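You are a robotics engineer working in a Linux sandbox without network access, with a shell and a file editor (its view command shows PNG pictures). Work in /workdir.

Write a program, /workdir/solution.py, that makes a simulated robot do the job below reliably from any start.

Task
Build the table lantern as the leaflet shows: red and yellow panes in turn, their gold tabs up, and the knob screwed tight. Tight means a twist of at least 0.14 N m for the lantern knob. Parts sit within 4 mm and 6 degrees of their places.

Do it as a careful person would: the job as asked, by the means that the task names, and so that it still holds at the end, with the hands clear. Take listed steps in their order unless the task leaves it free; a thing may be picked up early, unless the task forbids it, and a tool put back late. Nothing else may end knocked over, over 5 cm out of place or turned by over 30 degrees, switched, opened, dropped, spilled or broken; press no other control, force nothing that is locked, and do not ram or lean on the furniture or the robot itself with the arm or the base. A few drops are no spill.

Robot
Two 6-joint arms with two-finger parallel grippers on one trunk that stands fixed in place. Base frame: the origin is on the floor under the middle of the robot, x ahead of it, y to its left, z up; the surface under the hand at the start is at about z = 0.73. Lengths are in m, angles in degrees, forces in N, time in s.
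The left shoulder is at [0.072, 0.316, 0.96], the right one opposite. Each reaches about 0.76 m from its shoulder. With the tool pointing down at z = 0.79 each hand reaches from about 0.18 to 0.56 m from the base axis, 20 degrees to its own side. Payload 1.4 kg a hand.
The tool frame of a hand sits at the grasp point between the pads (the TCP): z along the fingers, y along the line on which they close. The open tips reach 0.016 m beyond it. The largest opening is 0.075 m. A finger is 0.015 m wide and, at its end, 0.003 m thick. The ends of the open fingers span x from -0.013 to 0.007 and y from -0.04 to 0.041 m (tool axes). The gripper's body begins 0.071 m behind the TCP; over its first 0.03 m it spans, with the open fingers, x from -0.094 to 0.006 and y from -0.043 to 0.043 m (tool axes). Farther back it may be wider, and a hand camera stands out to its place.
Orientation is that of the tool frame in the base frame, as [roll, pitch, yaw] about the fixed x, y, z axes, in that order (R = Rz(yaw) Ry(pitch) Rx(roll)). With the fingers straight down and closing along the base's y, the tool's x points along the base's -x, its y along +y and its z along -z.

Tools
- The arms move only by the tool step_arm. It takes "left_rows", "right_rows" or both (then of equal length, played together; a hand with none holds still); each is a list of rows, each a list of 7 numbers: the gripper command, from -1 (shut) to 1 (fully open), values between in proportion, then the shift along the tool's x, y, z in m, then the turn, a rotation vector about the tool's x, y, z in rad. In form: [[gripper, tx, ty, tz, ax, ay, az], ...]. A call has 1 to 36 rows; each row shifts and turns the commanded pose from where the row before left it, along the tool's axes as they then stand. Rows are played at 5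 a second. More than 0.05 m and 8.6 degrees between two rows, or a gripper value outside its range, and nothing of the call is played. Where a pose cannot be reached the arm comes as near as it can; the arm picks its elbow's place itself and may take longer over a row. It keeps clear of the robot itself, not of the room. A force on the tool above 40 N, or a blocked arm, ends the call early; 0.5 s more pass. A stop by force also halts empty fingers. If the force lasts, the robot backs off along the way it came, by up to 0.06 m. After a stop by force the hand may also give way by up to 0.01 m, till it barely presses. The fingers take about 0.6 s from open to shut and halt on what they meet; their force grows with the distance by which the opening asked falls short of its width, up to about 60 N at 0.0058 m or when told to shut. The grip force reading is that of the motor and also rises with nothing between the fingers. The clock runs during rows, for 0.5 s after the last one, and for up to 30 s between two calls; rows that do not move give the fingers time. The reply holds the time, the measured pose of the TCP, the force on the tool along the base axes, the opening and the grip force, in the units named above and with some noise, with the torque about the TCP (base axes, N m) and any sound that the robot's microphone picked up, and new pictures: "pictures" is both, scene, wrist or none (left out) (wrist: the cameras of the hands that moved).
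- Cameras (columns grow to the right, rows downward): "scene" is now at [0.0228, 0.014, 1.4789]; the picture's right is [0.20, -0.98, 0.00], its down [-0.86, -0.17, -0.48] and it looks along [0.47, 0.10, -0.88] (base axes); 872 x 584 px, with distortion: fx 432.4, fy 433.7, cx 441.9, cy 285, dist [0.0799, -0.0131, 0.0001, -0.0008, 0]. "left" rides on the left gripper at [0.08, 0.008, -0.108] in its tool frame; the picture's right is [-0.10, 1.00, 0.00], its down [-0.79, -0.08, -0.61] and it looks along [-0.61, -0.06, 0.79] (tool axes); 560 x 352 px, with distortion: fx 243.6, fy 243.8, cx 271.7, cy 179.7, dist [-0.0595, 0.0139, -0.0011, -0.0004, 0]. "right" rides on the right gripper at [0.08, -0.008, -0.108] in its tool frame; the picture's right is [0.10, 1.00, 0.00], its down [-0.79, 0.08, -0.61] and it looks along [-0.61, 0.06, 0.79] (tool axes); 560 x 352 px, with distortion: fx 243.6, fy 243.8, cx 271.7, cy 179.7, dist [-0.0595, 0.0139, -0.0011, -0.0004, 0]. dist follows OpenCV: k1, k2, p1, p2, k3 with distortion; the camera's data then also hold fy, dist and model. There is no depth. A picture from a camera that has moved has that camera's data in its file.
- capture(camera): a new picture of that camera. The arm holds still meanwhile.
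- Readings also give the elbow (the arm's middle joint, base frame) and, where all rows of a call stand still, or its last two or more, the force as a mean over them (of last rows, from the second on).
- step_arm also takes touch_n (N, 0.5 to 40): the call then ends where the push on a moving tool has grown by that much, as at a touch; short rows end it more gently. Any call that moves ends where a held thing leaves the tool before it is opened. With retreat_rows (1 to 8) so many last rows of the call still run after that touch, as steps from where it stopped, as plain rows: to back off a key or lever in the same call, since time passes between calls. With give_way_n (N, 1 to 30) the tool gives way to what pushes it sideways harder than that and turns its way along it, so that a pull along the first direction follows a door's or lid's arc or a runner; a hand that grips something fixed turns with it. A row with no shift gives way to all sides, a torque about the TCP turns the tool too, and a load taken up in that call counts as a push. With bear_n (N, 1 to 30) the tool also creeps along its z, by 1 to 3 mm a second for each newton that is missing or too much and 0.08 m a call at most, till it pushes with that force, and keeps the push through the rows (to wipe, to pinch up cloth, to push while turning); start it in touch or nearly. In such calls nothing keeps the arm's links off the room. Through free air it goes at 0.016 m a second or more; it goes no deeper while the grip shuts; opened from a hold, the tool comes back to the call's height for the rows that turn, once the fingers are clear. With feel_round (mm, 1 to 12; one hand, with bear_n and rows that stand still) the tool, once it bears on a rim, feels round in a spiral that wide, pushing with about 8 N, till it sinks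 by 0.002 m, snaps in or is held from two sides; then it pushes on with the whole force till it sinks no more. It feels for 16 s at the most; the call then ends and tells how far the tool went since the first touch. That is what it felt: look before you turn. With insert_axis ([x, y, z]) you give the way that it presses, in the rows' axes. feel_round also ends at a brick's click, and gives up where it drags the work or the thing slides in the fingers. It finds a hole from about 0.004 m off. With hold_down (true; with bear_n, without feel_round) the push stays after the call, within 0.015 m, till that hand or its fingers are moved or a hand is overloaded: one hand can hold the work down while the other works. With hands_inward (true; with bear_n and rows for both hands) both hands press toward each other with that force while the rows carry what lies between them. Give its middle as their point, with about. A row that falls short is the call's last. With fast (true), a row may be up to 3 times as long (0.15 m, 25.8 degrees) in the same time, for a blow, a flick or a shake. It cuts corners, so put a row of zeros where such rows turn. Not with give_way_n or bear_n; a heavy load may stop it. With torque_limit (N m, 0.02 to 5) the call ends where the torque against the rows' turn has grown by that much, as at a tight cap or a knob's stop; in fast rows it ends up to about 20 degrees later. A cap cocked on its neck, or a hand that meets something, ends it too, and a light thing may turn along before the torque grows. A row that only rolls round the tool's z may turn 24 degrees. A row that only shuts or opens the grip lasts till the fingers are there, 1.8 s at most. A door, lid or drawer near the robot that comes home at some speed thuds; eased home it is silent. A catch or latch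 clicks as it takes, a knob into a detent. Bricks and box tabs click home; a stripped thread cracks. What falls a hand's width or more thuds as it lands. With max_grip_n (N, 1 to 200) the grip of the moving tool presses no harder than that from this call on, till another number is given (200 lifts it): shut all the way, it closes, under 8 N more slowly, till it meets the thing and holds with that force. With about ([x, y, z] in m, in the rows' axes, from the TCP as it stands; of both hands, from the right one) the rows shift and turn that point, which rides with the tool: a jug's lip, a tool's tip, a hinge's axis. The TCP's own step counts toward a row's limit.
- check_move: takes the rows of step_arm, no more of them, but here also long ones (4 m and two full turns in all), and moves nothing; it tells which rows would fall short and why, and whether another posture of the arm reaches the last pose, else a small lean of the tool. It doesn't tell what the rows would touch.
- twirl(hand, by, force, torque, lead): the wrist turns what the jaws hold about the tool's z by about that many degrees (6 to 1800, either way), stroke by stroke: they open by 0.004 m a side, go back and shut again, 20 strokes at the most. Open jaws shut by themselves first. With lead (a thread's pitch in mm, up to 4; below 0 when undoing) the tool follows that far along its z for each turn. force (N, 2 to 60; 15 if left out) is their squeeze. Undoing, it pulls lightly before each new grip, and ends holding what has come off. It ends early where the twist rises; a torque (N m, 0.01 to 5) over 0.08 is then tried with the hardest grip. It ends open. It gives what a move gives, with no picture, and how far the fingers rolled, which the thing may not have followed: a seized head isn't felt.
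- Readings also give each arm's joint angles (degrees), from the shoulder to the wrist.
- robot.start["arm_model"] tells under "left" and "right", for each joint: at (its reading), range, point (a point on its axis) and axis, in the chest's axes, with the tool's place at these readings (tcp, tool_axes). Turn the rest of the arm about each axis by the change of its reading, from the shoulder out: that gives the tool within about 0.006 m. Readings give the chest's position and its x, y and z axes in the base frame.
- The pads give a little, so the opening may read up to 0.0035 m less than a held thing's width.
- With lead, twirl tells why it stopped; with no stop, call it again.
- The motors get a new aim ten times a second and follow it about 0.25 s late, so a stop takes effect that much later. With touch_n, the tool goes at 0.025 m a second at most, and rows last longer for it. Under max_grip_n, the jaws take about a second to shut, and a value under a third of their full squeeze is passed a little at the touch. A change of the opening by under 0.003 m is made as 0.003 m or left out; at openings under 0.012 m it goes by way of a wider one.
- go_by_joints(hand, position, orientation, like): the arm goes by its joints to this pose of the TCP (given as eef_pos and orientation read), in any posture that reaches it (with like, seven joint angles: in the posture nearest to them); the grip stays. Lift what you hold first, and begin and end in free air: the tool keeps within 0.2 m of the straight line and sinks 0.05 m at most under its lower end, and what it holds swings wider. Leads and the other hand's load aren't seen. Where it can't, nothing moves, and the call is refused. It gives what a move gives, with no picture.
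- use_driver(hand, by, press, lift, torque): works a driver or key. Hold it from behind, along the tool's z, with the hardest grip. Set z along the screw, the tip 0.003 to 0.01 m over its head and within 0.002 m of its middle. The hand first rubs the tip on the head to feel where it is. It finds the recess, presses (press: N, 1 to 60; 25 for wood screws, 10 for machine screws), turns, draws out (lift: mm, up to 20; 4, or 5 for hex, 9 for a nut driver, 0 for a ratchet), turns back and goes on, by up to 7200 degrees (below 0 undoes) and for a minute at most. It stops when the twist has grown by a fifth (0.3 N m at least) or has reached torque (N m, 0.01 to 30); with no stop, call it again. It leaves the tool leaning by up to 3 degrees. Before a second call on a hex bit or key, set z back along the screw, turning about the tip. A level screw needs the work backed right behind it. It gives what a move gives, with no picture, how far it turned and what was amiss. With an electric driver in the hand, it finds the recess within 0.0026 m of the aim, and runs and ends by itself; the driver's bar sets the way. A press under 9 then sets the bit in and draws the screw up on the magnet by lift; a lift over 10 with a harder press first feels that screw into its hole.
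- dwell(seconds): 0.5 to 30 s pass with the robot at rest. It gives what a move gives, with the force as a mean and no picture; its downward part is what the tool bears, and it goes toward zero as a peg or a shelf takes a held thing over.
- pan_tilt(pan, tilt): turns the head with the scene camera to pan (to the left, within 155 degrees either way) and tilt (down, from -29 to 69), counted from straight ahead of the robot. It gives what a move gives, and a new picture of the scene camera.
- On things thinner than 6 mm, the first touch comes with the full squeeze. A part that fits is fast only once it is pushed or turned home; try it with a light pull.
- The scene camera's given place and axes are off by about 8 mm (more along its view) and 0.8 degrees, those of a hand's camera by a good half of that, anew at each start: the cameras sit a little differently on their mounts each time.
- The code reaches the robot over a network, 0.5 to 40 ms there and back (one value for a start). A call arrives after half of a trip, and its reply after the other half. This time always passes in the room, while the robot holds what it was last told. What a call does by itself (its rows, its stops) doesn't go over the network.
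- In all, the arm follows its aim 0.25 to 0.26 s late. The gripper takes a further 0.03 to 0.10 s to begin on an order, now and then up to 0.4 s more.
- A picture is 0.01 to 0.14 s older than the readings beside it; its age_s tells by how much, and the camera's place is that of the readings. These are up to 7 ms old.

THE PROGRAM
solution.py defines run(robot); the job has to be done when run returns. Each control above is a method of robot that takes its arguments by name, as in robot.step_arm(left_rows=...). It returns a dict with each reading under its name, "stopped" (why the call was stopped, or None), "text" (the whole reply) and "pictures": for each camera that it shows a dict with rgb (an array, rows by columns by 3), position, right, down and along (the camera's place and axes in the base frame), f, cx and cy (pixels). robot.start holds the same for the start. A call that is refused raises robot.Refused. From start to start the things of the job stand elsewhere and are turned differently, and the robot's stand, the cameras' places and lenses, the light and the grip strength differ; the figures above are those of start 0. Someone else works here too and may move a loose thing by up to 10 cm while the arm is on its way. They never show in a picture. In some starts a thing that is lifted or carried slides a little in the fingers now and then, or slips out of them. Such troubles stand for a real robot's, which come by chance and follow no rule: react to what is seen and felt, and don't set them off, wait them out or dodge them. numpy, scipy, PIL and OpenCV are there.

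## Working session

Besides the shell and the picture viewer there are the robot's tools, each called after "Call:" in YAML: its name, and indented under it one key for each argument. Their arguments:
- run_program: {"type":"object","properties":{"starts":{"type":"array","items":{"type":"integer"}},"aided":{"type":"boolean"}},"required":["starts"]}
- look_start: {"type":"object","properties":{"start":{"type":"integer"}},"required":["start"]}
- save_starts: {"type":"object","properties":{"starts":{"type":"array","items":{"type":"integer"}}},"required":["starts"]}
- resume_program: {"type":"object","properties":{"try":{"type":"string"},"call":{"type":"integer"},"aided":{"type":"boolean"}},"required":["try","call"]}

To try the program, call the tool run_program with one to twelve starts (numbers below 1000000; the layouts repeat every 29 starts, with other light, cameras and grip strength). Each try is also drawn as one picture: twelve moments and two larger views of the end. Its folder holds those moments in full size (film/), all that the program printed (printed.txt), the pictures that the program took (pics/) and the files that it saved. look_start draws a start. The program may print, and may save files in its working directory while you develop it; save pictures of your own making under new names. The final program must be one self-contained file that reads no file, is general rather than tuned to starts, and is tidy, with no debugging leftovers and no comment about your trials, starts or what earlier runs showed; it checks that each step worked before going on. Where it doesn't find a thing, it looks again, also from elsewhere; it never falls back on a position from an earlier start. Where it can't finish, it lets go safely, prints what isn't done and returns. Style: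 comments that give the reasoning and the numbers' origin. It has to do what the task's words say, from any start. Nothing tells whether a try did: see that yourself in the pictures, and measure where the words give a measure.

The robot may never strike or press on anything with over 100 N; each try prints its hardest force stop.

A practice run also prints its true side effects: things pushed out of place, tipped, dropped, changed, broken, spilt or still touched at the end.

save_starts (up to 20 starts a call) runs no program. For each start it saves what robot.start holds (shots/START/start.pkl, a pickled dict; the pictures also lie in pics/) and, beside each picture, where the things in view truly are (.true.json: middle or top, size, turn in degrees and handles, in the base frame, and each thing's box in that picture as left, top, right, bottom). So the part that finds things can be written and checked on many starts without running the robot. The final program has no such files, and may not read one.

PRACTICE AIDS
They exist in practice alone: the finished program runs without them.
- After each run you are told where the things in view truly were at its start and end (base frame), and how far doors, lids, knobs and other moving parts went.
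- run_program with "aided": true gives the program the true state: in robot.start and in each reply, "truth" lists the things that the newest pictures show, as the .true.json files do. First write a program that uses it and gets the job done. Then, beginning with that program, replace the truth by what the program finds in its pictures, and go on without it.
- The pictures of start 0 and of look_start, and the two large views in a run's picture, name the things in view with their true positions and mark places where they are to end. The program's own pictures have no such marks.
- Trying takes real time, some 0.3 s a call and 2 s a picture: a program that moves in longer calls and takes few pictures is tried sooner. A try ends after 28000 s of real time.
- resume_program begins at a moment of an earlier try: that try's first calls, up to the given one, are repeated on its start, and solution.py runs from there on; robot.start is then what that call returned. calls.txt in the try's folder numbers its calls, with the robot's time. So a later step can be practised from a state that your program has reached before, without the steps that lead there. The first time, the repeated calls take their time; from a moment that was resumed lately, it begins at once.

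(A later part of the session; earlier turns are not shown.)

```bash
cd /workdir && cat src/a_head.py src/b_shape.py src/c_parts.py
```

```text
import itertools
from functools import lru_cache

import cv2
import numpy as np
from scipy.spatial import ConvexHull
from scipy.spatial.transform import Rotation

MM = 0.001
DEG = np.pi / 180
EYE = np.eye(4)
X, Y, Z = np.eye(3)


# ---------------------------------------------------------------- rigid motions

def rot(vector):
    """Rotation matrix of a rotation vector (Rodrigues)."""
    return cv2.Rodrigues(np.asarray(vector, float))[0]


def rotvec(matrix):
    return Rotation.from_matrix(matrix[:3, :3]).as_rotvec()


def pose(place=(0, 0, 0), turn=None):
    """4 x 4 pose from a place and a rotation (matrix or rotation vector)."""
    T = np.eye(4)
    T[:3, 3] = place
    if turn is not None:
        T[:3, :3] = turn if np.ndim(turn) == 2 else rot(turn)
    return T


def inv(T):
    return pose(-T[:3, :3].T @ T[:3, 3], T[:3, :3].T)


def apply(T, points):
    return np.asarray(points) @ T[:3, :3].T + T[:3, 3]


def nudge(T, step):
    """T shifted and turned by a small step given in its own axes."""
    return T @ pose(step[:3], step[3:])


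def step_between(A, B):
    """The step, in A's axes, that nudges A to B."""
    D = inv(A) @ B
    return np.r_[D[:3, 3], rotvec(D)]


def adjoint(T):
    """Takes a small step in T's axes to the same motion in the outer axes."""
    R = T[:3, :3]
    return np.block([[R, np.cross(T[:3, 3], R.T).T], [0 * R, R]])


def spread(shift, turn):
    """Standard deviations of a pose from mm and degrees (one number or three each)."""
    return np.r_[np.ones(3) * shift * MM, np.ones(3) * turn * DEG]


def raised(T, height):
    return pose(height * Z) @ T


def gap_between(A, B):
    """Shift and turn, in the outer axes, that take pose A to pose B."""
    return np.r_[B[:3, 3] - A[:3, 3], rotvec(B[:3, :3] @ A[:3, :3].T)]


def unit(v):
    return v / np.linalg.norm(v, axis=-1, keepdims=True)


def heading(angle):
    return np.array([np.cos(angle), np.sin(angle), 0.0])


def yaw_of(T):
    return np.arctan2(T[1, 0], T[0, 0])


def tilt_of(T):
    return np.arccos(np.clip(T[2, 2], -1, 1))


def wrap(angle, period=2 * np.pi):
    return (angle + period / 2) % period - period / 2


# ---------------------------------------------------------------- shapes

class Shape:
    """A rigid thing: the edges that show in a picture, and convex solids that hide and collide."""

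    SPACING = 2.5 * MM      # between edge points: 2 to 4 pixels in a hand camera

    def __init__(self):
        self.points = np.zeros((0, 3))
        self.tangents = np.zeros((0, 3))
        self.lathes = []
        self.planes = np.zeros((0, 4))
        self.first_plane = []
        self.corners = np.zeros((0, 3))
        self.skin = np.zeros((0, 3))

    def add_edges(self, points, tangents, at):
        self.points = np.vstack([self.points, apply(at, points)])
        self.tangents = np.vstack([self.tangents, tangents @ at[:3, :3].T])

    def line(self, a, b, at=EYE):
        a, b = np.asarray(a, float), np.asarray(b, float)
        count = max(1, int(np.linalg.norm(b - a) / self.SPACING))
        share = (np.arange(count)[:, None] + 0.5) / count
        self.add_edges(a + share * (b - a), np.tile(unit(b - a), (count, 1)), at)

    def loop(self, corners, at=EYE):
        for a, b in zip(corners, np.roll(corners, -1, axis=0)):
            self.line(a, b, at)

    def circle(self, radius, z, at=EYE):
        angle = np.linspace(0, 2 * np.pi, max(12, int(2 * np.pi * radius / self.SPACING)), endpoint=False)
        c, s = np.cos(angle), np.sin(angle)
        self.add_edges(np.c_[radius * c, radius * s, z + 0 * c], np.c_[-s, c, 0 * c], at)

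    def solid(self, corners, at=EYE):
        corners = apply(at, corners)
        hull = ConvexHull(corners)
        planes = np.unique(hull.equations.round(6), axis=0)
        self.first_plane.append(len(self.planes))
        self.planes = np.vstack([self.planes, planes])
        self.corners = np.vstack([self.corners, corners])
        # Points all over the surface, one to a cell of 6 mm, stand for the solid as an obstacle.
        shares = np.array([(i, j, 24 - i - j) for i in range(25) for j in range(25 - i)]) / 24
        points = np.vstack([corners, *(shares @ corners[hull.simplices])])
        self.skin = np.vstack([self.skin, points[np.unique(points // (6 * MM), axis=0, return_index=True)[1]]])

    def prism(self, outline, z0, z1, at=EYE, edges=True):
        low, high = (np.c_[outline, np.full(len(outline), z)] for z in (z0, z1))
        self.solid(np.vstack([low, high]), at)
        if edges:
            self.loop(low, at)
            self.loop(high, at)
            for a, b in zip(low, high):
                self.line(a, b, at)

    def lathe(self, profile, at=EYE):
        """A convex turned body from (radius, z) pairs; its outline depends on the view."""
        self.solid(np.vstack([np.c_[polygon(r, 10), np.full(10, z)] for r, z in profile]), at)
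        for (r0, z0), (r1, z1) in zip(profile, profile[1:]):
            count = max(1, int(np.hypot(r1 - r0, z1 - z0) / self.SPACING))
            share = (np.arange(count) + 0.5) / count
            self.lathes.append((at, r0 + share * (r1 - r0), z0 + share * (z1 - z0), (r1 - r0) / (z1 - z0)))

    def edges(self, eye):
        """All edge points and their tangents as seen from a place in the shape's own frame."""
        points, tangents = [self.points], [self.tangents]
        for at, r, z, slope in self.lathes:
            e = apply(inv(at), eye)
            # On the outline the surface normal (cos a, sin a, -slope) is square to the line of sight.
            cosine = (r + slope * (e[2] - z)) / max(np.hypot(e[0], e[1]), 1e-6)
            ok = np.abs(cosine) < 1
            for side in (-1, 1):
                a = np.arctan2(e[1], e[0]) + side * np.arccos(cosine[ok])
                c, s = np.cos(a), np.sin(a)
                points.append(apply(at, np.c_[r[ok] * c, r[ok] * s, z[ok]]))
                tangents.append(unit(np.c_[slope * c, slope * s, 1 + 0 * c]) @ at[:3, :3].T)
        return np.vstack(points), np.vstack(tangents)

    def hides(self, points, eye, grow):
        """Which of the lines from the points to the eye pass through the shape, grown by so much."""
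        if not self.first_plane:
            return np.zeros(len(points), bool)
        normals, offsets = self.planes[:, :3], self.planes[:, 3] - grow
        start = (points @ normals.T + offsets).astype(np.float32)
        change = (normals @ eye + offsets).astype(np.float32) - start
        crossing = -start / np.where(np.abs(change) < 1e-9, 1e-9, change)
        enter = np.maximum.reduceat(np.where(change < 0, crossing, 0), self.first_plane, axis=1)
        leave = np.minimum.reduceat(np.where(change >= 0, crossing, 1), self.first_plane, axis=1)
        return (np.maximum(enter, 0) < np.minimum(leave, 1)).any(axis=1)

    def distance(self, points):
        """A lower bound of each point's distance from the shape; below 0 inside it."""
        heights = points @ self.planes[:, :3].T + self.planes[:, 3]
        return np.maximum.reduceat(heights, self.first_plane, axis=1).min(axis=1)


def polygon(radius, count=6):
    angle = np.arange(count) * 2 * np.pi / count
    return radius * np.c_[np.cos(angle), np.sin(angle)]


def rectangle(length, width):
    return np.array([[1, 1], [-1, 1], [-1, -1], [1, -1]]) * [length / 2, width / 2]




# ---------------------------------------------------------------- the parts
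# Sizes are in mm, measured in calibrated pictures. Each part's frame has z up from its bottom;
# the hexagons have a corner on x.

TABLE = 0.73
SOCKETS = [pose(85 * MM * heading(k * 60 * DEG)) for k in range(6)]
# A slot's y points outward, as a pane's does, and its x along the side.
SLOTS = [pose(73.6 * MM * heading((k * 60 + 30) * DEG), (k - 1) * 60 * DEG * Z) for k in range(6)]
COLLARS = [pose(np.array([55 * i, 27 * j, 20]) * MM) for i in (-1, 0, 1) for j in (-1, 1)]
BAYS = [pose(np.array([0, 50 * i - 125, 14]) * MM) for i in range(6)]
FLOOR, POST, PEG, CROWN, PANE = np.array([26.5, 141, 13, 12, 153]) * MM


def mm(*values):
    return np.array(values, float) * MM


def add_rails(shape, profile, edges):
    """The pair of rails on each side of a hexagon, from (distance to the slot's middle, z) pairs."""
    for at in SLOTS:
        for side in (-1, 1):
            shape.solid(mm(*[(x, side * y, z) for y, z in profile for x in (-35, 35)]), at)
            for y, z in edges:
                shape.line(mm(-31, side * y, z), mm(31, side * y, z), at)


def foot_shape():
    shape = Shape()
    shape.prism(polygon(112 * MM), 2.3 * MM, 11.8 * MM)
    shape.prism(polygon(106.1 * MM), 16.5 * MM, 26.2 * MM)
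    for radius, top, at in [(24.7, 38, EYE)] + [(11.1, 40, at) for at in SOCKETS]:
        shape.lathe(mm((radius, 26.2), (radius, top)), at)
        shape.circle(radius * MM, top * MM, at)
    add_rails(shape, [(3, 26.2), (3, 35.3), (5.8, 37.3), (8.3, 37.3), (8.3, 26.2)], [(5.8, 37.3), (8.3, 37.3), (8.3, 26.2)])
    return shape


def crown_shape():
    shape = Shape()
    for at in SOCKETS:
        shape.lathe(mm((11.1, 0), (11.1, 11.7)), at)
        for radius, z in mm((11.1, 0), (11.1, 11.7), (5.1, 11.7)):
            shape.circle(radius, z, at)
    add_rails(shape, [(3.2, 0), (3.2, 9.7), (5, 11.7), (11, 11.7), (11, 0)], [(3.2, 0), (5, 11.7), (11, 11.7), (11, 0)])
    return shape


def candle_shape():
    shape = Shape()
    shape.lathe(mm((19, 0), (19, 70)))
    shape.circle(19 * MM, 0)
    shape.circle(19 * MM, 70 * MM)
    shape.lathe(mm((2, 74), (5, 81), (1, 94)))
    return shape


def post_shape(shape=None, at=EYE):
    shape = shape or Shape()
    for radius, low, high in [(4.5, 0, 13), (8, 13, 23), (8, 42, 99), (8, 118, 128), (4.5, 128, 141)]:
        shape.lathe(mm((radius, low), (radius, high)), at)
    for radius, z in mm((4.2, 0), (8, 13), (8, 128), (4.2, 141)):
        shape.circle(radius, z, at)
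    shape.prism(polygon(7 * MM, 8), 13 * MM, 128 * MM, at, edges=False)
    return shape


def stand_shape():
    shape = Shape()
    shape.prism(rectangle(150 * MM, 95 * MM), 0, 17 * MM)
    for at in COLLARS:
        shape.lathe(mm((10.7, -3), (10.7, 14)), at)
        shape.circle(10.7 * MM, 14 * MM, at)
    return shape


def pane_shape(shape=None, at=EYE):
    shape = shape or Shape()
    shape.prism(rectangle(60 * MM, 4 * MM), 0, PANE, at)
    for y in (-2.2, 2.2):
        shape.line(mm(-17, y, 141), mm(17, y, 141), at)
        shape.line(mm(-17, y, 148), mm(17, y, 148), at)
        shape.line(mm(-26, y, 122), mm(26, y, 122), at)
        for x in (-26, 26):
            shape.line(mm(x, y, 20), mm(x, y, 122), at)
    return shape


def rack_shape():
    shape = Shape()
    shape.prism(rectangle(84 * MM, 284 * MM), 0, 12.4 * MM)
    for at in BAYS:
        for y in (-5, 5):
            shape.prism(rectangle(73 * MM, 4 * MM), 0, 23 * MM, at @ pose(mm(0, y, 0)))
    return shape


def roof_shape():
    shape = Shape()
    shape.prism(polygon(108 * MM), 17 * MM, 20 * MM)
    shape.prism(polygon(70 * MM), 0, 17 * MM, edges=False)
    ridge = mm((108, 20), (76, 29), (46, 42), (18, 63))
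    for (r0, z0), (r1, z1) in zip(ridge, ridge[1:]):
        shape.solid(np.vstack([np.c_[polygon(r), np.full(6, z - MM)] for r, z in ((r0, z0), (r1, z1))]))
        for k in range(6):
            for y in (-1.6 * MM, 1.6 * MM):
                shape.line([r0, y, z0 + MM], [r1, y, z1 + MM], pose(turn=k * 60 * DEG * Z))
    shape.lathe(mm((14.2, 63), (14.2, 84.5)))
    shape.circle(14.2 * MM, 63 * MM)
    shape.circle(14.2 * MM, 84.5 * MM)
    shape.lathe(mm((2.5, 84.5), (2.5, 99)))
    return shape


def knob_shape():
    shape = Shape()
    shape.lathe(mm((14.2, 0), (14.2, 16.5), (6.3, 22)))
    shape.lathe(mm((6.3, 22), (8.6, 28), (1.2, 38.5)))
    shape.circle(14.2 * MM, 0)
    shape.circle(14.2 * MM, 16.5 * MM)
    return shape


@lru_cache(maxsize=None)
def jaw_shape(gap):
    """Fingers and gripper body in the tool's frame, at an opening in mm."""
    shape = Shape()
    for side in (-1, 1):
        def corners(*points):
            return mm(*[(x, side * (gap / 2 + y), z) for x, y, z in points])

        # Cross-sections: z, the far edge's x, the pad's y, the back's y. The near face is at x = 6.
        sections = [(15, -7, -0.6, 2.9), (-12.3, -31, 0.9, 7.3), (-50, -66, 3, 23.1), (-66, -80, 4, 27)]
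        for pair in zip(sections, sections[1:]):
            shape.solid(corners(*[(x, y, z) for z, far, pad, back in pair for x in (6, far) for y in (pad, back)]))
        lines = [((6, 2.85, 12.8), (6, 7.3, -12.3)), ((6, 7.3, -12.3), (6, 23.1, -50))]
        if gap > 30:
            lines += [((-6.8, -0.58, 12.8), (-47, 2.1, -30)), ((6, -0.58, 12.8), (6, 3, -50))]
        for line in lines:
            shape.line(*corners(*line))
    shape.solid(mm(*[(x, y, z) for x in (-94, 7) for y in (-52, 52) for z in (-65, -100)]))
    return shape


def wrist_shape():
    """The gripper's motor and the hand camera on its stalk, in the tool's frame."""
    shape = Shape()
    shape.prism(polygon(40 * MM, 8), -200 * MM, -100 * MM, pose(mm(-44, 0, 0)), edges=False)
    shape.prism(rectangle(34 * MM, 48 * MM), -28 * MM, 3 * MM, pose(mm(80, 0, -108), -37.6 * DEG * Y), edges=False)
    shape.solid(mm(*[(x, y, z) for x in (-10, 85) for y in (-15, 15) for z in (-115, -145)]))
    return shape


def link_shape(length, near, far):
    """A link along z; it stands out by `near` on the inside of the arm's bend and by `far` outside."""
    shape = Shape()
    shape.solid(mm(*[(x, y, z) for x in (near, -far) for y in (-38, 38) for z in (-35, length + 35)]))
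    return shape
```

```bash
cd /workdir && cat src/d_view.py src/e_kin.py src/f_belief.py src/g_arm.py
```

```text
# ---------------------------------------------------------------- pictures

class View:
    """One picture, with its lens and the edge maps that shapes are matched against."""

    BINS = 8                # edge directions told apart in the coarse search

    def __init__(self, picture):
        self.rgb = picture['rgb'].astype(np.float32) / 255
        self.height, self.width = self.rgb.shape[:2]
        self.focal = np.array([picture['f'], picture.get('fy', picture['f'])])
        self.centre = np.array([picture['cx'], picture['cy']])
        self.dist = np.asarray(picture.get('dist', np.zeros(5)), float)
        axes = np.c_[picture['right'], picture['down'], picture['along']]
        self.read = pose(picture['position'], Rotation.from_matrix(axes).as_matrix())
        # Edges are located in the picture as it is, but their strength counts against the
        # brightness around them, so that dark wood in shadow weighs like a lit table.
        self.smooth = cv2.GaussianBlur(self.rgb, (0, 0), 0.6)
        self.level = np.sqrt(cv2.GaussianBlur(self.rgb.max(axis=2), (0, 0), 2.0) + 0.05)
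        self.maps = {}

    def project(self, points):
        """Pixels of points given in the camera's frame."""
        x, y = np.moveaxis(points[..., :2] / np.maximum(points[..., 2:], 0.01), -1, 0)
        k1, k2, p1, p2, k3 = self.dist
        r2 = np.minimum(x * x + y * y, 3.0)     # the lens formula holds only inside the picture
        radial = 1 + r2 * (k1 + r2 * (k2 + r2 * k3))
        u = x * radial + 2 * p1 * x * y + p2 * (r2 + 2 * x * x)
        v = y * radial + 2 * p2 * x * y + p1 * (r2 + 2 * y * y)
        return np.stack([u, v], axis=-1) * self.focal + self.centre

    def rays(self, pixels):
        """Lines of sight (z = 1) of pixels."""
        matrix = np.array([[self.focal[0], 0, self.centre[0]], [0, self.focal[1], self.centre[1]], [0, 0, 1]])
        flat = cv2.undistortPoints(np.asarray(pixels, float).reshape(-1, 1, 2), matrix, self.dist)[:, 0]
        return np.c_[flat, np.ones(len(flat))]

    def inside(self, pixels, margin=3):
        return ((pixels > margin) & (pixels < [self.width - 1 - margin, self.height - 1 - margin])).all(axis=-1)

    @staticmethod
    def sample(image, pixels):
        """Image values at a table (rows x columns x 2) of pixels."""
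        return cv2.remap(image, pixels.astype(np.float32), None, cv2.INTER_LINEAR, borderMode=cv2.BORDER_REPLICATE)

    def edge_map(self, reach):
        """For each direction, how well an edge runs within about `reach` pixels of each pixel."""
        if reach not in self.maps:
            gx, gy = (cv2.Sobel(self.smooth, cv2.CV_32F, *order, scale=1 / 8) for order in ((1, 0), (0, 1)))
            xx, xy, yy = ((a * b).sum(axis=2) / self.level ** 2 for a, b in ((gx, gx), (gx, gy), (gy, gy)))
            layers = []
            for angle in np.arange(self.BINS) * np.pi / self.BINS:
                c, s = np.cos(angle), np.sin(angle)
                across = np.maximum(c * c * xx + 2 * c * s * xy + s * s * yy, 0)
                layer = (across / (xx + yy + 1e-6)) ** 3 * across / (across + 0.08 ** 2)
                if reach > 1:
                    disc = cv2.getStructuringElement(cv2.MORPH_ELLIPSE, (reach | 1, reach | 1))
                    layer = cv2.dilate(layer.astype(np.float32), disc)
                layer = cv2.GaussianBlur(layer.astype(np.float32), (0, 0), 0.6 * reach)
                # Clutter has edges everywhere; taking off part of the local mean keeps it from attracting.
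                layer -= 0.5 * cv2.GaussianBlur(layer, (0, 0), 2 * reach + 3)
                layer[[0, -1]] = layer[:, [0, -1]] = 0
                layers.append(layer)
            self.maps[reach] = np.array(layers)
        return self.maps[reach]

    def edge_score(self, pixels, normals, reach):
        """Edge-map values at the pixels, for edges with these normals."""
        layer = np.rint(np.arctan2(normals[..., 1], normals[..., 0]) * self.BINS / np.pi).astype(int) % self.BINS
        column = np.clip(pixels[..., 0] + 0.5, 0, self.width - 1).astype(int)
        row = np.clip(pixels[..., 1] + 0.5, 0, self.height - 1).astype(int)
        return self.edge_map(reach)[layer, row, column]

    def nearest_edges(self, pixels, normals, reach):
        """Signed distance along each normal to the likeliest edge, and a weight (0: none there)."""
        step = 0.5
        steps = np.arange(-reach - 1.5, reach + 1.51, step)
        along = normals[:, ::-1] * [1, -1]
        line = pixels[:, None] + steps[None, :, None] * normals[:, None]
        profile = sum(self.sample(self.smooth, line + t * along[:, None]) for t in (-1, 0, 1)) / 3
        slope = np.linalg.norm(profile[:, 2:] - profile[:, :-2], axis=2) / self.sample(self.level, pixels[:, None])
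        before, middle, after = slope[:, :-2], slope[:, 1:-1], slope[:, 2:]
        steps = steps[2:-2]
        merit = middle * ((middle >= before) & (middle > after)) * np.exp(-0.5 * (steps / (0.6 * reach)) ** 2)
        best = (np.arange(len(pixels)), merit.argmax(axis=1))
        bend = np.minimum(before[best] - 2 * middle[best] + after[best], -1e-9)
        distance = steps[best[1]] + step * np.clip(0.5 * (before[best] - after[best]) / bend, -0.5, 0.5)
        # Grain alone gives slopes up to about 0.02.
        weight = np.clip((middle[best] - 0.02) / 0.08, 0, 1) * (merit[best] > 0)
        return distance, weight


def visible_edges(view, shape, T, hiders):
    """The edge points of a shape at T (camera frame) that show: points, tangents in its own frame.

    hiders lists (shape, pose in the camera frame, margin) of all else that may be in the way.
    """
    eye = inv(T)[:3, 3]
    points, tangents = shape.edges(eye)
    seen = apply(T, points)
    keep = (seen[:, 2] > 0.03) & view.inside(view.project(seen))
    points, tangents = points[keep], tangents[keep]
    for other, place, margin in [(shape, T, -0.3 * MM)] + hiders:
        back = inv(place)
        keep = ~other.hides(apply(back @ T, points), back[:3, 3], margin)
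        points, tangents = points[keep], tangents[keep]
    return points, tangents


def edge_pixels(view, T, points, tangents):
    """Pixels, picture normals and foreshortening (pixels per edge point) of edge points."""
    pixels = view.project(apply(T, points))
    along = view.project(apply(T, points + 0.1 * Shape.SPACING * tangents)) - pixels
    length = np.linalg.norm(along, axis=1) + 1e-9
    return pixels, along[:, ::-1] * [1, -1] / length[:, None], 10 * length




# ---------------------------------------------------------------- kinematics

class Linkage:
    """One arm in closed form. Joints: swing, shoulder, elbow, wrist pitch, wrist yaw, roll.

    The three middle joints bend in one upright plane and are counted from straight up;
    the lengths and ranges are those of robot.start['arm_model'].
    """

    SHOULDER, UPPER, FORE, CRANK, WRIST = 0.02, 0.264, 0.245, 0.06, 0.074
    TCP = np.array([0.044, 0, 0.166])       # from the wrist's centre, in the tool's axes
    LOW = np.array([-140, -88, 14, -88, -88, -118]) * DEG       # the elbow is stretched at 14
    HIGH = np.array([140, 118, 175, 88, 88, 118]) * DEG

    def __init__(self, start, side):
        points = np.array(start['arm_model'][side]['point']) + start['chest position']
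        self.base = np.array([*points[0, :2], points[1, 2]])

    def frames(self, q):
        """Tool pose, and a point on and the axis of each joint, for joint angles (... x 6)."""
        swing, shoulder, elbow, pitch, yaw, roll = np.moveaxis(q, -1, 0)
        out = np.stack([np.cos(swing), np.sin(swing), 0 * swing], axis=-1)
        across = np.cross(Z, out)

        def leaning(angle):
            return np.sin(angle)[..., None] * out + np.cos(angle)[..., None] * Z

        bend = shoulder + elbow + pitch
        points = [self.base + 0 * out, self.base + self.SHOULDER * out]
        points.append(points[-1] + self.UPPER * leaning(shoulder))
        points.append(points[-1] + self.FORE * leaning(shoulder + elbow) + self.CRANK * leaning(shoulder + elbow - np.pi / 2))
        points += 2 * [points[-1] + self.WRIST * leaning(bend)]
        hinge = leaning(bend + np.pi / 2)
        z = np.cos(yaw)[..., None] * leaning(bend) - np.sin(yaw)[..., None] * across
        x = np.cos(roll)[..., None] * hinge + np.sin(roll)[..., None] * np.cross(z, hinge)
        T = np.zeros(q.shape[:-1] + (4, 4))
        T[..., :3, :3] = np.stack([x, np.cross(z, x), z], axis=-1)
        T[..., :3, 3] = points[-1] + T[..., :3, :3] @ self.TCP
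        T[..., 3, 3] = 1
        return T, np.stack(points, axis=-2), np.stack([Z + 0 * out, across, across, across, hinge, z], axis=-2)

    def tool(self, q):
        return self.frames(q)[0]

    def joints(self, T):
        """Joint angles for tool poses (... x 4 x 4); out of reach, the elbow comes out below its range."""
        centre = T[..., :3, 3] - T[..., :3, :3] @ self.TCP - self.base
        swing = np.arctan2(centre[..., 1], centre[..., 0])
        c, s = np.cos(swing)[..., None], np.sin(swing)[..., None]
        out, across = c * T[..., 0, :3] + s * T[..., 1, :3], c * T[..., 1, :3] - s * T[..., 0, :3]
        bend = np.arctan2(out[..., 2], T[..., 2, 2]) % (2 * np.pi)
        reach = np.hypot(centre[..., 0], centre[..., 1]) - self.SHOULDER - self.WRIST * np.sin(bend)
        rise = centre[..., 2] - self.WRIST * np.cos(bend)
        fore = np.hypot(self.FORE, self.CRANK)
        cosine = (reach ** 2 + rise ** 2 - self.UPPER ** 2 - fore ** 2) / (2 * self.UPPER * fore)
        knee = np.arccos(np.clip(cosine, -1, 1)) - np.maximum(cosine - 1, 0)
        shoulder = np.arctan2(reach, rise) - np.arctan2(fore * np.sin(knee), self.UPPER + fore * np.cos(knee))
        elbow = knee + np.arctan2(self.CRANK, self.FORE)
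        return np.stack([swing, shoulder, elbow, bend - shoulder - elbow,
                         -np.arcsin(np.clip(across[..., 2], -1, 1)), np.arctan2(across[..., 0], across[..., 1])], axis=-1)

    def room(self, q):
        """The least angle left to the end of any joint's range; the elbow's stretch counts a third."""
        low = (q - self.LOW) * [1, 1, 1 / 3, 1, 1, 1]
        return np.minimum(low, self.HIGH - q).min(axis=-1)


def grasp(place, facing, pitch):
    """Tool pose at a place: the fingers point down, then swing up by pitch toward the heading `facing`."""
    return pose(place, rot(facing * Z) @ rot((np.pi - pitch) * Y))


# ---------------------------------------------------------------- what is known, and how well

class Belief:
    """One Kalman filter over the errors of all things, cameras and arms.

    The readings are off by up to 6 degrees and the fits are about a millimetre wide, so every
    picture serves both to place the things in it and to calibrate the arm that took it.
    """

    SIZE = 220

    def __init__(self):
        self.cover = np.zeros((self.SIZE, self.SIZE))
        self.members = []

    def enrol(self, member, sigma):
        start = self.members[-1].block.stop if self.members else 0
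        member.block = slice(start, start + len(sigma))
        self.members.append(member)
        self.forget(member.block, sigma)

    def forget(self, block, sigma):
        self.cover[block] = self.cover[:, block] = 0
        self.loosen(block, sigma)

    def loosen(self, block, sigma):
        self.cover[block, block] += np.diag(np.square(sigma))

    def learn(self, jacobian, surprise, noise):
        shared = self.cover @ jacobian.T
        gain = np.linalg.solve(jacobian @ shared + noise, shared.T).T
        self.cover -= gain @ shared.T
        self.cover = (self.cover + self.cover.T) / 2
        for member in self.members:
            member.correct(gain[member.block] @ surprise)


class Thing:
    """A part, a holder or a camera, posed in its parent: the room (None), another thing or an arm."""

    def __init__(self, belief, name, shape=None, parent=None, T=EYE, sigma=np.zeros(6)):
        self.belief, self.name, self.shape, self.parent, self.T = belief, name, shape, parent, T
        self.slip = np.zeros(6)     # how it may be found shifted without warning
        self.lost = False
        belief.enrol(self, sigma)

    def put(self, parent, T, sigma, slip=np.zeros(6)):
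        self.parent, self.T, self.slip, self.lost = parent, T, slip, False
        self.belief.forget(self.block, sigma)

    def world(self):
        return self.parent.world() @ self.T if self.parent else self.T

    def jacobian(self):
        """Its motion in the room's axes for each error in the filter."""
        J = self.parent.jacobian() if self.parent else np.zeros((6, Belief.SIZE))
        J[:, self.block] = adjoint(self.world())
        return J

    def correct(self, step):
        self.T = nudge(self.T, step)


def edge_slopes(view, T, points, normals):
    """How far each edge point moves across its edge, in pixels, for each small step of the pose."""
    seen = apply(T, points)
    pixels = view.project(seen)
    slope = np.stack([((view.project(seen + 1e-5 * axis) - pixels) * normals).sum(axis=1) for axis in T[:3, :3].T], axis=1) / 1e-5
    return np.c_[slope, np.cross(points, slope)]


class Fit:
    """The pose of a shape in a picture, found near a forecast T whose covariance is `doubt`."""

    def __init__(self, view, shape, T, doubt, hiders):
        self.view, self.forecast = view, T
        self.doubt = doubt + np.diag(spread(0.05, 0.02) ** 2)
        self.step, self.information = np.zeros(6), np.zeros((6, 6))
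        self.share = self.length = 0.0
        points, tangents = visible_edges(view, shape, T, hiders)
        if len(points) < 15:
            return
        _, normals, lengths = edge_pixels(view, T, points, tangents)
        slopes = edge_slopes(view, T, points, normals)
        blur = np.percentile(np.sqrt(((slopes @ self.doubt) * slopes).sum(axis=1)), 90)
        if blur > 1.2:
            self.search(points, normals, lengths, blur)
            points, tangents = visible_edges(view, shape, self.pose(), hiders)
        if len(points) >= 15:
            self.refine(points, tangents)

    def pose(self):
        return nudge(self.forecast, self.step)

    def search(self, points, normals, lengths, blur):
        """Breeds random poses toward the best overlap with ever sharper edge maps."""
        random = np.random.default_rng(0)
        chosen = np.argsort(random.random(len(points)) / np.minimum(lengths, 2.5))[:240]
        points, normals = points[chosen], normals[chosen]
        root = np.linalg.cholesky(self.doubt)
        draws = random.normal(size=(int(min(400 * blur, 5000)), 6))
        draws[0] = 0
        for reach, kept in [(9, 100), (9, 60), (5, 40), (5, 30), (3, 30), (3, 20), (1, 20), (1, 10)]:
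            if reach > 1.5 * blur + 1.5:
                continue
            steps = draws @ root.T
            turned = points @ Rotation.from_rotvec(steps[:, 3:]).as_matrix().transpose(0, 2, 1)
            pixels = self.view.project(apply(self.forecast, turned + steps[:, None, :3]).astype(np.float32))
            score = self.view.edge_score(pixels, normals[None], reach).mean(axis=1) - 0.003 * (draws ** 2).sum(axis=1)
            best = draws[np.argsort(-score)[:kept]]
            a, b, c = best[random.integers(kept, size=(3, 500))]
            draws = np.vstack([best, a + 0.6 * (b - c)])
        self.step = root @ draws[0]

    def refine(self, points, tangents):
        """Draws each edge point to the nearest edge in the picture, by robust least squares."""
        prior = np.linalg.inv(self.doubt)
        for reach in (3, 2.5, 2, 2, 1.5, 1.5):
            T = self.pose()
            pixels, normals, lengths = edge_pixels(self.view, T, points, tangents)
            distance, strength = self.view.nearest_edges(pixels, normals, reach)
            slopes = edge_slopes(self.view, T, points, normals)
            lengths = np.minimum(lengths, 2.5)
            # Neighbouring points err alike, so each 2.5 pixels of edge count with an error of 1 pixel.
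            weight = strength * lengths / 2.5 / (1 + (4 * distance / reach) ** 2)
            self.information = slopes.T @ (slopes * weight[:, None])
            self.step += np.linalg.solve(self.information + prior, slopes.T @ (weight * distance) - prior @ self.step)
        self.length = lengths.sum()
        self.share = lengths[(np.abs(distance) < 0.7) & (strength > 0.2)].sum() / self.length

    def reading(self):
        """What the picture alone says: the step from the forecast, and its covariance."""
        faint = 1e-4 * np.linalg.inv(self.doubt)
        noise = np.linalg.inv(self.information + faint)
        step = self.step + noise @ np.linalg.solve(self.doubt, self.step)
        # Shading and small errors of the shapes leave this much, however many edges there are.
        return step, noise + np.diag(spread(0.3, 0.12) ** 2)


# ---------------------------------------------------------------- the arms

def read_pose(reply, side):
    turn = Rotation.from_euler('xyz', reply[side + '_orientation'], degrees=True)
    return pose(reply[side + '_eef_pos'], turn.as_matrix())


class Arm:
    """An arm as it truly stands, given its readings and the errors learnt so far."""

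    # Errors of the six joints, in degrees: prior mean and spread, from fits of pictures to readings.
    # The rows multiply: 1, the gravity torque (N m), its sign, the last direction of travel, and 1
    # again for a rest that holds only while the posture changes little.
    ERRORS = np.array([[0, 0, 0, 1.5, 0, 0], [0, .047, .02, .35, .6, 0], [0, 0, 0, .1, .1, 0],
                       [-.15, -.045, 0, -.03, -.06, -.07], [0, 0, 0, 0, 0, 0]]) * DEG
    SPREADS = np.array([[.7, .7, .7, 2.2, 2.2, 2.2], [0, .03, .04, .2, .4, 0], [0, 0, 0, .1, .1, .05],
                        [.05, .04, .03, .04, .05, .06], [.08, .08, .08, .12, .15, .15]]) * DEG
    MASSES = [0, 1.3, 0.9, 0.45, 0.4, 0.7]      # kg, carried beyond each joint
    STIFFNESS = np.array([80, 80, 80, 14, 10, 10])      # N m / rad, from pressing on the table
    LINKS = [link_shape(264, 38, 38), link_shape(252, 35, 70), link_shape(74, 35, 70)]
    WRIST = wrist_shape()

    def __init__(self, belief, start, side):
        self.belief, self.side = belief, side
        self.linkage = Linkage(start, side)
        self.base = Thing(belief, 'base', T=pose(self.linkage.base + mm(5, 0, 0), -0.6 * DEG * Y), sigma=spread([6, 4, 4], [.4, .6, .3]))
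        self.errors = self.ERRORS.copy()
        belief.enrol(self, self.SPREADS.ravel())
        self.command = read_pose(start, side)
        self.q = self.linkage.joints(self.command)
        self.gap, self.grip, self.force = start[side + '_finger_gap'], 1.0, np.zeros(3)
        self.travel, self.weight = np.zeros(6), 0.0
        # How far the command has to lead a joint that moves backward or forward; refined in use.
        self.lead = np.array([[-.3, -.6, -.75, -.4, -.45, -.4], [.3, .6, .3, .4, .45, .4]]) * DEG
        self.mount = inv(self.command) @ View(start['pictures'][side]).read
        self.camera = Thing(belief, side, parent=self, T=self.mount, sigma=spread([3, 2.5, 4.5], 0.35))

    def factors(self, q, travel):
        T, points, axes = self.linkage.frames(q)
        ends = np.concatenate([points[..., 1:, :], T[..., None, :3, 3]], axis=-2)
        moments = (points + ends) / 2 * np.c_[self.MASSES]
        beyond = np.cumsum(moments[..., ::-1, :], axis=-2)[..., ::-1, :] - points * np.c_[np.cumsum(self.MASSES[::-1])[::-1]]
        torque = (np.cross(beyond, -9.81 * Z) * axes).sum(axis=-1)
        return np.stack(np.broadcast_arrays(1.0, torque, np.tanh(torque / 0.05), travel, 1.0), axis=-2)

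    def bent(self, q, travel=None):
        """True joint angles for read ones."""
        return q + (self.factors(q, self.travel if travel is None else travel) * self.errors).sum(axis=-2)

    def sag(self, q):
        """The joints' give under each newton that hangs from the tool, with the sign that makes up for it."""
        T, points, axes = self.linkage.frames(q)
        return np.cross(axes, T[:3, 3] - points)[:, 2] / self.STIFFNESS

    def shift(self):
        return self.base.T @ pose(-self.linkage.base)

    def world(self, q=None):
        return self.shift() @ self.linkage.tool(self.bent(self.q if q is None else q))

    def joints_for(self, T, travel=None):
        """The readings at which the tool is truly at T (... x 4 x 4)."""
        q = true = self.linkage.joints(inv(self.shift()) @ T)
        for _ in range(2):
            q = q + true - self.bent(q, travel)
        return q

    def jacobian(self):
        _, points, axes = self.linkage.frames(self.bent(self.q))
        twists = adjoint(self.shift()) @ np.c_[np.cross(points, axes), axes].T
        J = self.base.jacobian()
        J[:, self.block] = np.hstack([twists * factor for factor in self.factors(self.q, self.travel)])
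        return J

    def correct(self, step):
        self.errors += step.reshape(self.errors.shape)

    def moved(self, path):
        """Takes note of joint readings passed on the way, the last being the present one."""
        change = np.linalg.norm(path[-1] - self.q)
        for q in path:
            self.travel = np.clip(self.travel + (q - self.q) / (0.25 * DEG), -1, 1)
            self.q = q
        kept, rest = np.exp(-change / (40 * DEG)), slice(self.block.stop - 6, self.block.stop)
        self.errors[-1] *= kept
        self.belief.cover[rest] *= kept
        self.belief.cover[:, rest] *= kept
        self.belief.loosen(rest, self.SPREADS[-1] * np.sqrt(1 - kept ** 2))

    def bodies(self, q=None, gap=None):
        """(shape, pose in the room) of the jaws, the wrist and the three links."""
        T, points, axes = self.linkage.frames(self.bent(self.q if q is None else q))
        places = [T, T]
        for a, b in zip(points[1:4], points[2:5]):
            places.append(pose(a, np.c_[np.cross(axes[1], unit(b - a)), axes[1], unit(b - a)]))
        shapes = [jaw_shape(round((self.gap if gap is None else gap) / MM)), self.WRIST] + self.LINKS
        return [(shape, self.shift() @ place) for shape, place in zip(shapes, places)]
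```

```bash
cd /workdir && cat src/h_cell.py src/i_hands.py
```

```text
# ---------------------------------------------------------------- moving and looking

class Trouble(Exception):
    """A step did not go as planned; the caller looks again and retries or gives up."""


class Cell:
    """The robot, the things before it, and what is known of both."""

    # Folded over its own base, an arm hides nothing from the head and keeps off the furniture beside it.
    PARK = np.array([45, -40, 115, 80, 0, 0]) * DEG

    def __init__(self, robot):
        self.robot = robot
        self.belief = Belief()
        self.arms = self.left, self.right = [Arm(self.belief, robot.start, side) for side in ('left', 'right')]
        self.head = Thing(self.belief, 'scene')
        self.things = []

    def held(self, arm):
        return next((thing for thing in self.things if thing.parent is arm), None)

    # ------------------------------------------------------------ looking

    def hiders(self, camera, thing):
        """All that may stand between a camera and a thing, in the camera's frame."""
        back = inv(camera.world())
        hiders = [(other.shape, back @ other.world(), 0) for other in self.things if other is not thing and not other.lost]
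        for arm in self.arms:
            own = camera.parent is arm
            hiders += [(shape, back @ T, 0.7 * MM if own else 4 * MM) for shape, T in arm.bodies()[:1 if own else None]]
        return hiders

    def forecast(self, camera, thing):
        """A thing's pose in a camera's frame, and how that pose depends on the filter's errors."""
        T = thing.world()
        return inv(camera.world()) @ T, adjoint(inv(T)) @ (thing.jacobian() - camera.jacobian())

    def match(self, view, camera, thing):
        """Fits a thing in a picture and learns from it. True: found; False: not there; None: not in view."""
        T, jacobian = self.forecast(camera, thing)
        doubt, hiders = jacobian @ self.belief.cover @ jacobian.T, self.hiders(camera, thing)
        fit = Fit(view, thing.shape, T, doubt, hiders)
        if fit.length < 40:
            return None
        if thing.slip.any() and fit.share < 0.85:
            other = Fit(view, thing.shape, T, doubt + np.diag(thing.slip ** 2), hiders)
            if other.share > max(fit.share + 0.06, 0.55):
                fit = other
                self.belief.loosen(thing.block, thing.slip)
        self.fit = fit
        if fit.share < 0.53:
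            return False
        self.belief.learn(jacobian, *fit.reading())
        return True

    def picture(self, camera):
        view = View(self.robot.capture(camera=camera.name)['pictures'][camera.name])
        arm = camera.parent
        if arm:
            arm.moved([arm.linkage.joints(view.read @ inv(arm.mount))])
        return view

    def look(self, camera, things):
        """Takes a picture and matches these things in it, in this order."""
        view = self.picture(camera)
        return {thing: self.match(view, camera, thing) for thing in things if not thing.lost}

    def see_fingers(self, arm, view):
        """The fingers' outline in the hand's picture tells where the camera sits on its mount."""
        T = inv(arm.camera.T)
        jacobian = np.zeros((6, Belief.SIZE))
        jacobian[:, arm.camera.block] = -adjoint(arm.camera.T)
        fit = Fit(view, jaw_shape(round(arm.gap / MM)), T, jacobian @ self.belief.cover @ jacobian.T, [])
        self.fit = fit
        if fit.share > 0.45:
            self.belief.learn(jacobian, *fit.reading())

    def turn_head(self, pan, tilt):
        view = View(self.robot.pan_tilt(pan=pan, tilt=tilt)['pictures']['scene'])
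        self.head.put(None, view.read, spread([5, 5, 8], 0.7))
        return view

    # ------------------------------------------------------------ moving

    def note(self, arm, reply, path=()):
        for each in self.arms:
            q = each.linkage.joints(read_pose(reply, each.side))
            each.moved([*path[:-1], q] if each is arm and not reply['stopped'] else [q])
            each.gap, each.force = reply[each.side + '_finger_gap'], np.array(reply[each.side + '_contact_force'])
        if reply['stopped']:
            arm.command = read_pose(reply, arm.side)
        return reply

    def play(self, arm, aims, path=(), **options):
        """Commands joint angles, one set to a row. Returns the reply of the last call."""
        for first in range(0, len(aims), 36):
            rows = []
            for T in arm.linkage.tool(np.array(aims[first:first + 36])):
                rows.append([float(arm.grip), *step_between(arm.command, T).tolist()])
                arm.command = T
            reply = self.note(arm, self.robot.step_arm(**{arm.side + '_rows': rows}, **options), path[first:first + 36])
            if reply['stopped']:
                break
        return reply

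    def follow(self, arm, path, **options):
        """Leads the joints along a list of readings, each by as much as friction and load hold it back.

        A joint that is to stay is aimed at the middle of its friction, where it does not creep.
        """
        anchor, aims, run = arm.q, [], np.zeros(6)
        for q in path:
            step = np.where(np.abs(q - anchor) > 0.07 * DEG, q - anchor, 0)
            run = np.where(step * run < 0, 0, run) + step
            anchor = anchor + step
            lead = np.where(run > 0, arm.lead[1], np.where(run < 0, arm.lead[0], arm.lead.mean(axis=0)))
            aims.append(np.clip(anchor + lead + arm.weight * arm.sag(q), Linkage.LOW, Linkage.HIGH))
        reply = self.play(arm, aims + aims[-1:], path + path[-1:], **options)
        if reply['stopped']:
            raise Trouble(reply['stopped'])
        return anchor - arm.q, run

    def adapt(self, arm, short, run):
        """Learns from how far the joints fell short after a move through free air."""
        sliding = np.abs(run) > 1.0 * DEG
        if self.held(arm):
            sag = arm.sag(arm.q) * sliding
            extra = sag @ short / (sag @ sag + (0.25 * DEG) ** 2)
            arm.weight, short = arm.weight + extra, short - extra * sag
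        for way, moved in enumerate([run < 0, run > 0]):
            arm.lead[way] += 0.2 * np.clip(short, -0.4 * DEG, 0.4 * DEG) * (moved & sliding)

    def line(self, arm, T, pace=10 * MM, free=True, **options):
        """Moves the tool straight to a true pose, by `pace` a row; not free: it may bear on something."""
        start = arm.world()
        way = gap_between(start, T)
        count = int(max(np.linalg.norm(way[:3]) / pace, np.linalg.norm(way[3:]) / (3 * DEG))) + 1
        poses = np.array([pose(start[:3, 3] + share * way[:3], rot(share * way[3:]) @ start[:3, :3])
                          for share in np.arange(count + 1) / count])
        path = arm.joints_for(poses)
        travel = np.where(np.abs(path[-1] - arm.q) > 0.1 * DEG, np.sign(path[-1] - path[-2]), arm.travel)
        outcome = self.follow(arm, list(arm.joints_for(poses[1:], travel)), **options)
        if free:
            self.adapt(arm, *outcome)

    def settle(self, arm, T, points, tolerance):
        """Corrects until points that ride on the tool stand where pose T would put them, mainly sideways.

        A joint that is moved comes to rest some 0.15 degrees off at random, so each correction
        uses only those joints that gain more than they spoil.
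        """
        weights = np.array([1, 1, 0.3])
        extra = np.zeros(6)
        for attempt in range(13):
            now = apply(arm.world(), points)
            miss = ((apply(T, points) - now) * weights).ravel()
            if np.abs(miss).max() < tolerance * (1 + 0.08 * attempt) or attempt == 12:
                return np.abs(miss).max()
            _, pivots, axes = arm.linkage.frames(arm.q)
            levers = (np.cross(axes[:, None], now - pivots[:, None]) * weights).reshape(6, -1).T
            options = []
            for used in itertools.product([0, 1], repeat=6):
                A = levers * used
                step = np.linalg.solve(A.T @ A + 0.06 ** 2 * len(points) * np.eye(6), A.T @ miss)
                options.append((np.sum((miss - A @ step) ** 2) + np.sum((0.1 * DEG * A) ** 2) + 0.06 ** 2 * len(points) * step @ step, step))
            step = min(options[1:], key=lambda option: option[0])[1]
            sense = np.sign(step)
            play = arm.bent(arm.q) - arm.bent(arm.q, np.where(sense, sense, arm.travel))
            before, wanted = arm.q, step + play + sense * 0.07 * DEG * (np.abs(step + play) < 0.07 * DEG)
            self.follow(arm, [before + wanted + extra * (extra * sense > 0)])
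            # A joint that stuck is asked for more the next time.
            extra = np.where(np.abs(arm.q - before) < 0.3 * np.abs(wanted), extra * (extra * sense > 0) + 0.15 * DEG * sense, 0)

    def relax(self, arm):
        """Takes the strain off the joints where they stand."""
        self.follow(arm, [arm.q])

    def set_jaws(self, arm, opening, **options):
        arm.grip = np.clip(2 * opening / 0.075 - 1, -1, 1)
        reply = self.play(arm, [arm.linkage.joints(arm.command)] * 3, **options)
        if reply['stopped']:
            raise Trouble(reply['stopped'])

    def sync(self, arm):
        """Makes the robot's commanded pose the present one, which rows then count from."""
        T = arm.linkage.tool(arm.q)
        angles = Rotation.from_matrix(T[:3, :3]).as_euler('xyz', degrees=True)
        self.note(arm, self.robot.go_by_joints(hand=arm.side, position=T[:3, 3].tolist(), orientation=angles.tolist()))
        arm.command = T

    # ------------------------------------------------------------ finding a way

    def obstacles(self, arm, skip=()):
        """Points on all that this arm must not touch."""
        bodies = [(thing.shape, thing.world()) for thing in self.things if not (thing.lost or thing.parent is arm or thing in skip)]
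        bodies += next(other for other in self.arms if other is not arm).bodies()
        return np.vstack([apply(T, shape.skin) for shape, T in bodies])

    def clearance(self, arm, q, points, gap=None, load=None):
        """Distance of the arm and its load (shape, pose in the hand) from the points and the table, up to 40 mm."""
        bodies = arm.bodies(q, gap)
        if load:
            bodies.append((load[0], bodies[0][1] @ load[1]))
        least = 40 * MM
        for shape, T in bodies:
            corners = apply(T, shape.corners)
            low, high = corners.min(axis=0), corners.max(axis=0)
            least = min(least, low[2] - TABLE)
            near = points[((points > low - least) & (points < high + least)).all(axis=1)]
            if len(near):
                least = min(least, shape.distance(apply(inv(T), near)).min())
        return least

    @staticmethod
    def between(arm, a, b):
        """Readings from a to b, at most 25 mm and 5 degrees apart at the tool."""
        T = arm.linkage.tool(np.linspace(a, b, 21))
        turns = Rotation.from_matrix(T[1:, :3, :3] @ T[:-1, :3, :3].transpose(0, 2, 1)).magnitude()
        count = 20 * max(np.linalg.norm(np.diff(T[:, :3, 3], axis=0), axis=1).max() / (25 * MM), turns.max() / (5 * DEG))
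        return list(np.linspace(a, b, int(count) + 2)[1:])

    def route(self, arm, goal):
        """Readings that lead to the goal clear of everything: straight in the joints, or by raised poses."""
        thing = self.held(arm)
        load, points = thing and (thing.shape, thing.T), self.obstacles(arm)
        ends = [arm.q, goal]
        margin = [self.clearance(arm, q, points, load=load) - 2 * MM for q in ends]
        places = [arm.world(q) for q in ends]

        def free(a, b):
            # The open-loop error is up to 15 mm; near the ends the way may be as tight as they are.
            for q in self.between(arm, a, b):
                here = arm.world(q)[:3, 3]
                needed = min(22 * MM, *(m + 0.1 * np.linalg.norm(here - T[:3, 3]) for m, T in zip(margin, places)))
                if self.clearance(arm, q, points, load=load) < needed:
                    return False
            return True

        random = np.random.default_rng(0)
        trees = [[[q]] for q in ends]
        for attempt in range(300):
            side = attempt % 2
            chain = trees[side][-1]
            for other in sorted(trees[1 - side], key=len)[:4]:
                if free(chain[-1], other[-1]):
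                    stops = (other + chain[::-1]) if side else (chain + other[::-1])
                    return [q for a, b in zip(stops, stops[1:]) for q in self.between(arm, a, b) + [b]]
            for _ in range(30):
                side = (attempt + 1) % 2
                chain = trees[side][random.integers(len(trees[side]))]
                T = arm.world(chain[-1])
                wild = min(1, attempt / 12)
                T = pose(T[:3, 3] + random.uniform(0.02, 0.1) * Z + wild * random.normal(0, 0.04, 3) - wild * 0.02 * X,
                         rot(wild * random.normal(0, 0.15, 3)) @ T[:3, :3])
                q = arm.joints_for(T)
                if arm.linkage.room(q) > 2 * DEG and T[2, 3] < 1.2 and free(chain[-1], q):
                    trees[side].append(chain + [q])
                    break
        raise Trouble('no free way for the %s arm' % arm.side)

    def travel(self, arm, T):
        q = arm.joints_for(T)
        if arm.linkage.room(q) < 0:
            raise Trouble('out of reach of the %s arm' % arm.side)
        self.adapt(arm, *self.follow(arm, self.route(arm, q)))

    def park(self, arm):
        q = self.PARK * [np.sign(arm.linkage.base[1]), 1, 1, 1, 1, 1]
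        if np.abs(arm.q - q).max() > 3 * DEG:
            self.follow(arm, self.route(arm, q))


# ---------------------------------------------------------------- taking and setting down

PAD = pose(mm(0, 0, 8))     # the middle of the pads' ends, where they touch first


def grasps(place, facings, pitches, at=EYE):
    """Tool poses, in a part's frame, that have the pads at a place; angles in degrees."""
    return np.array([at @ grasp(place, f * DEG, p * DEG) @ inv(PAD) for p in pitches for f in facings])


def spins(count):
    return np.array([pose(turn=2 * np.pi * k / count * Z) for k in range(count)])


class Hands(Cell):

    def reach(self, arm, tools, heights):
        """The least room to the joints' limits at tool poses raised by each of the heights."""
        rooms = [arm.linkage.room(arm.linkage.joints(inv(arm.shift()) @ raised(tools, h)) - arm.errors[0]) for h in heights]
        return np.min(rooms, axis=0)

    def room_for_hand(self, arm, T, heights, gap, points):
        return min(self.clearance(arm, arm.joints_for(raised(T, h)), points, gap) for h in heights)

    def choose(self, arm, thing, holds, opening, rise, goals, drop, cost=0, margin=5 * MM):
        """The hold and the goal that leave the joints most room and the hand clear at both ends."""
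        takes, puts = thing.world() @ holds, goals[:, None] @ holds
        room = np.minimum(self.reach(arm, takes, (0, rise)), self.reach(arm, puts, (0, drop / 2, drop)))
        merit = np.where(room > 2 * DEG, np.minimum(room, 15 * DEG) + 0.1 * room - cost, -np.inf)
        points, blocked = self.obstacles(arm, [thing]), {}
        for flat in np.argsort(-merit, axis=None)[:1500]:
            goal, hold = np.unravel_index(flat, merit.shape)
            if merit[goal, hold] == -np.inf:
                break
            if hold not in blocked:
                blocked[hold] = self.room_for_hand(arm, takes[hold], (0, rise / 2, rise), opening, points) < margin
            if not blocked[hold] and self.room_for_hand(arm, puts[goal, hold], (0, drop / 2), opening, points) >= margin:
                return holds[hold], goals[goal], merit[goal, hold]
        raise Trouble('no way to handle the %s with the %s arm' % (thing.name, arm.side))

    def take(self, arm, thing, hold, width, opening, squeeze, rise, weight, marks):
        self.travel(arm, raised(thing.world() @ hold, 0.06))
        self.set_jaws(arm, opening)
        if not self.look(arm.camera, marks + [thing])[thing]:
            raise Trouble('the %s is not where it was' % thing.name)
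        self.line(arm, raised(thing.world() @ hold, 0.025))
        self.look(arm.camera, marks + [thing])
        self.line(arm, thing.world() @ hold, 5 * MM)
        self.settle(arm, thing.world() @ hold, mm((0, -20, 8), (0, 20, 8)), 1.2 * MM)
        self.relax(arm)
        self.set_jaws(arm, 0, max_grip_n=squeeze)
        if abs(arm.gap - width + 1.2 * MM) > 3 * MM:
            raise Trouble('the fingers closed to %.1f mm on the %s' % (arm.gap / MM, thing.name))
        T = inv(arm.world()) @ thing.world()
        T[1, 3] -= apply(T @ hold, PAD[:3, 3])[1]
        thing.put(arm, T, spread(1.2, 1.2), spread(4, 5))
        arm.weight = weight
        self.line(arm, raised(arm.world(), rise), 4 * MM)

    def inspect(self, arm, thing, marks):
        seen = self.look(arm.camera, marks + [thing])
        self.look(self.head, marks + [thing])
        return seen

    def lower(self, arm, thing, base, seat, entry, points, tolerance, marks):
        """Lowers the held thing to its seat on a base, which it meets `entry` above; returns how high it stays."""
        def tool(height):
            return raised(base.world() @ seat if base else seat, height) @ inv(thing.T)

        self.travel(arm, tool(entry + 25 * MM))
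        self.look(arm.camera, marks + [thing])
        self.line(arm, tool(entry + 5 * MM), 4 * MM)
        self.inspect(arm, thing, marks)
        miss = self.settle(arm, tool(entry + 4 * MM), apply(thing.T, points), tolerance)
        self.line(arm, tool(-4 * MM), 2 * MM, free=False)
        return miss, gap_between(tool(0), arm.world())

    def release(self, arm, thing, opening, base, T, sigma, slip, rise):
        arm.weight = 0.0
        self.relax(arm)
        self.set_jaws(arm, opening)
        thing.put(base, T, sigma, slip)
        self.line(arm, raised(arm.world(), rise), 5 * MM)
```

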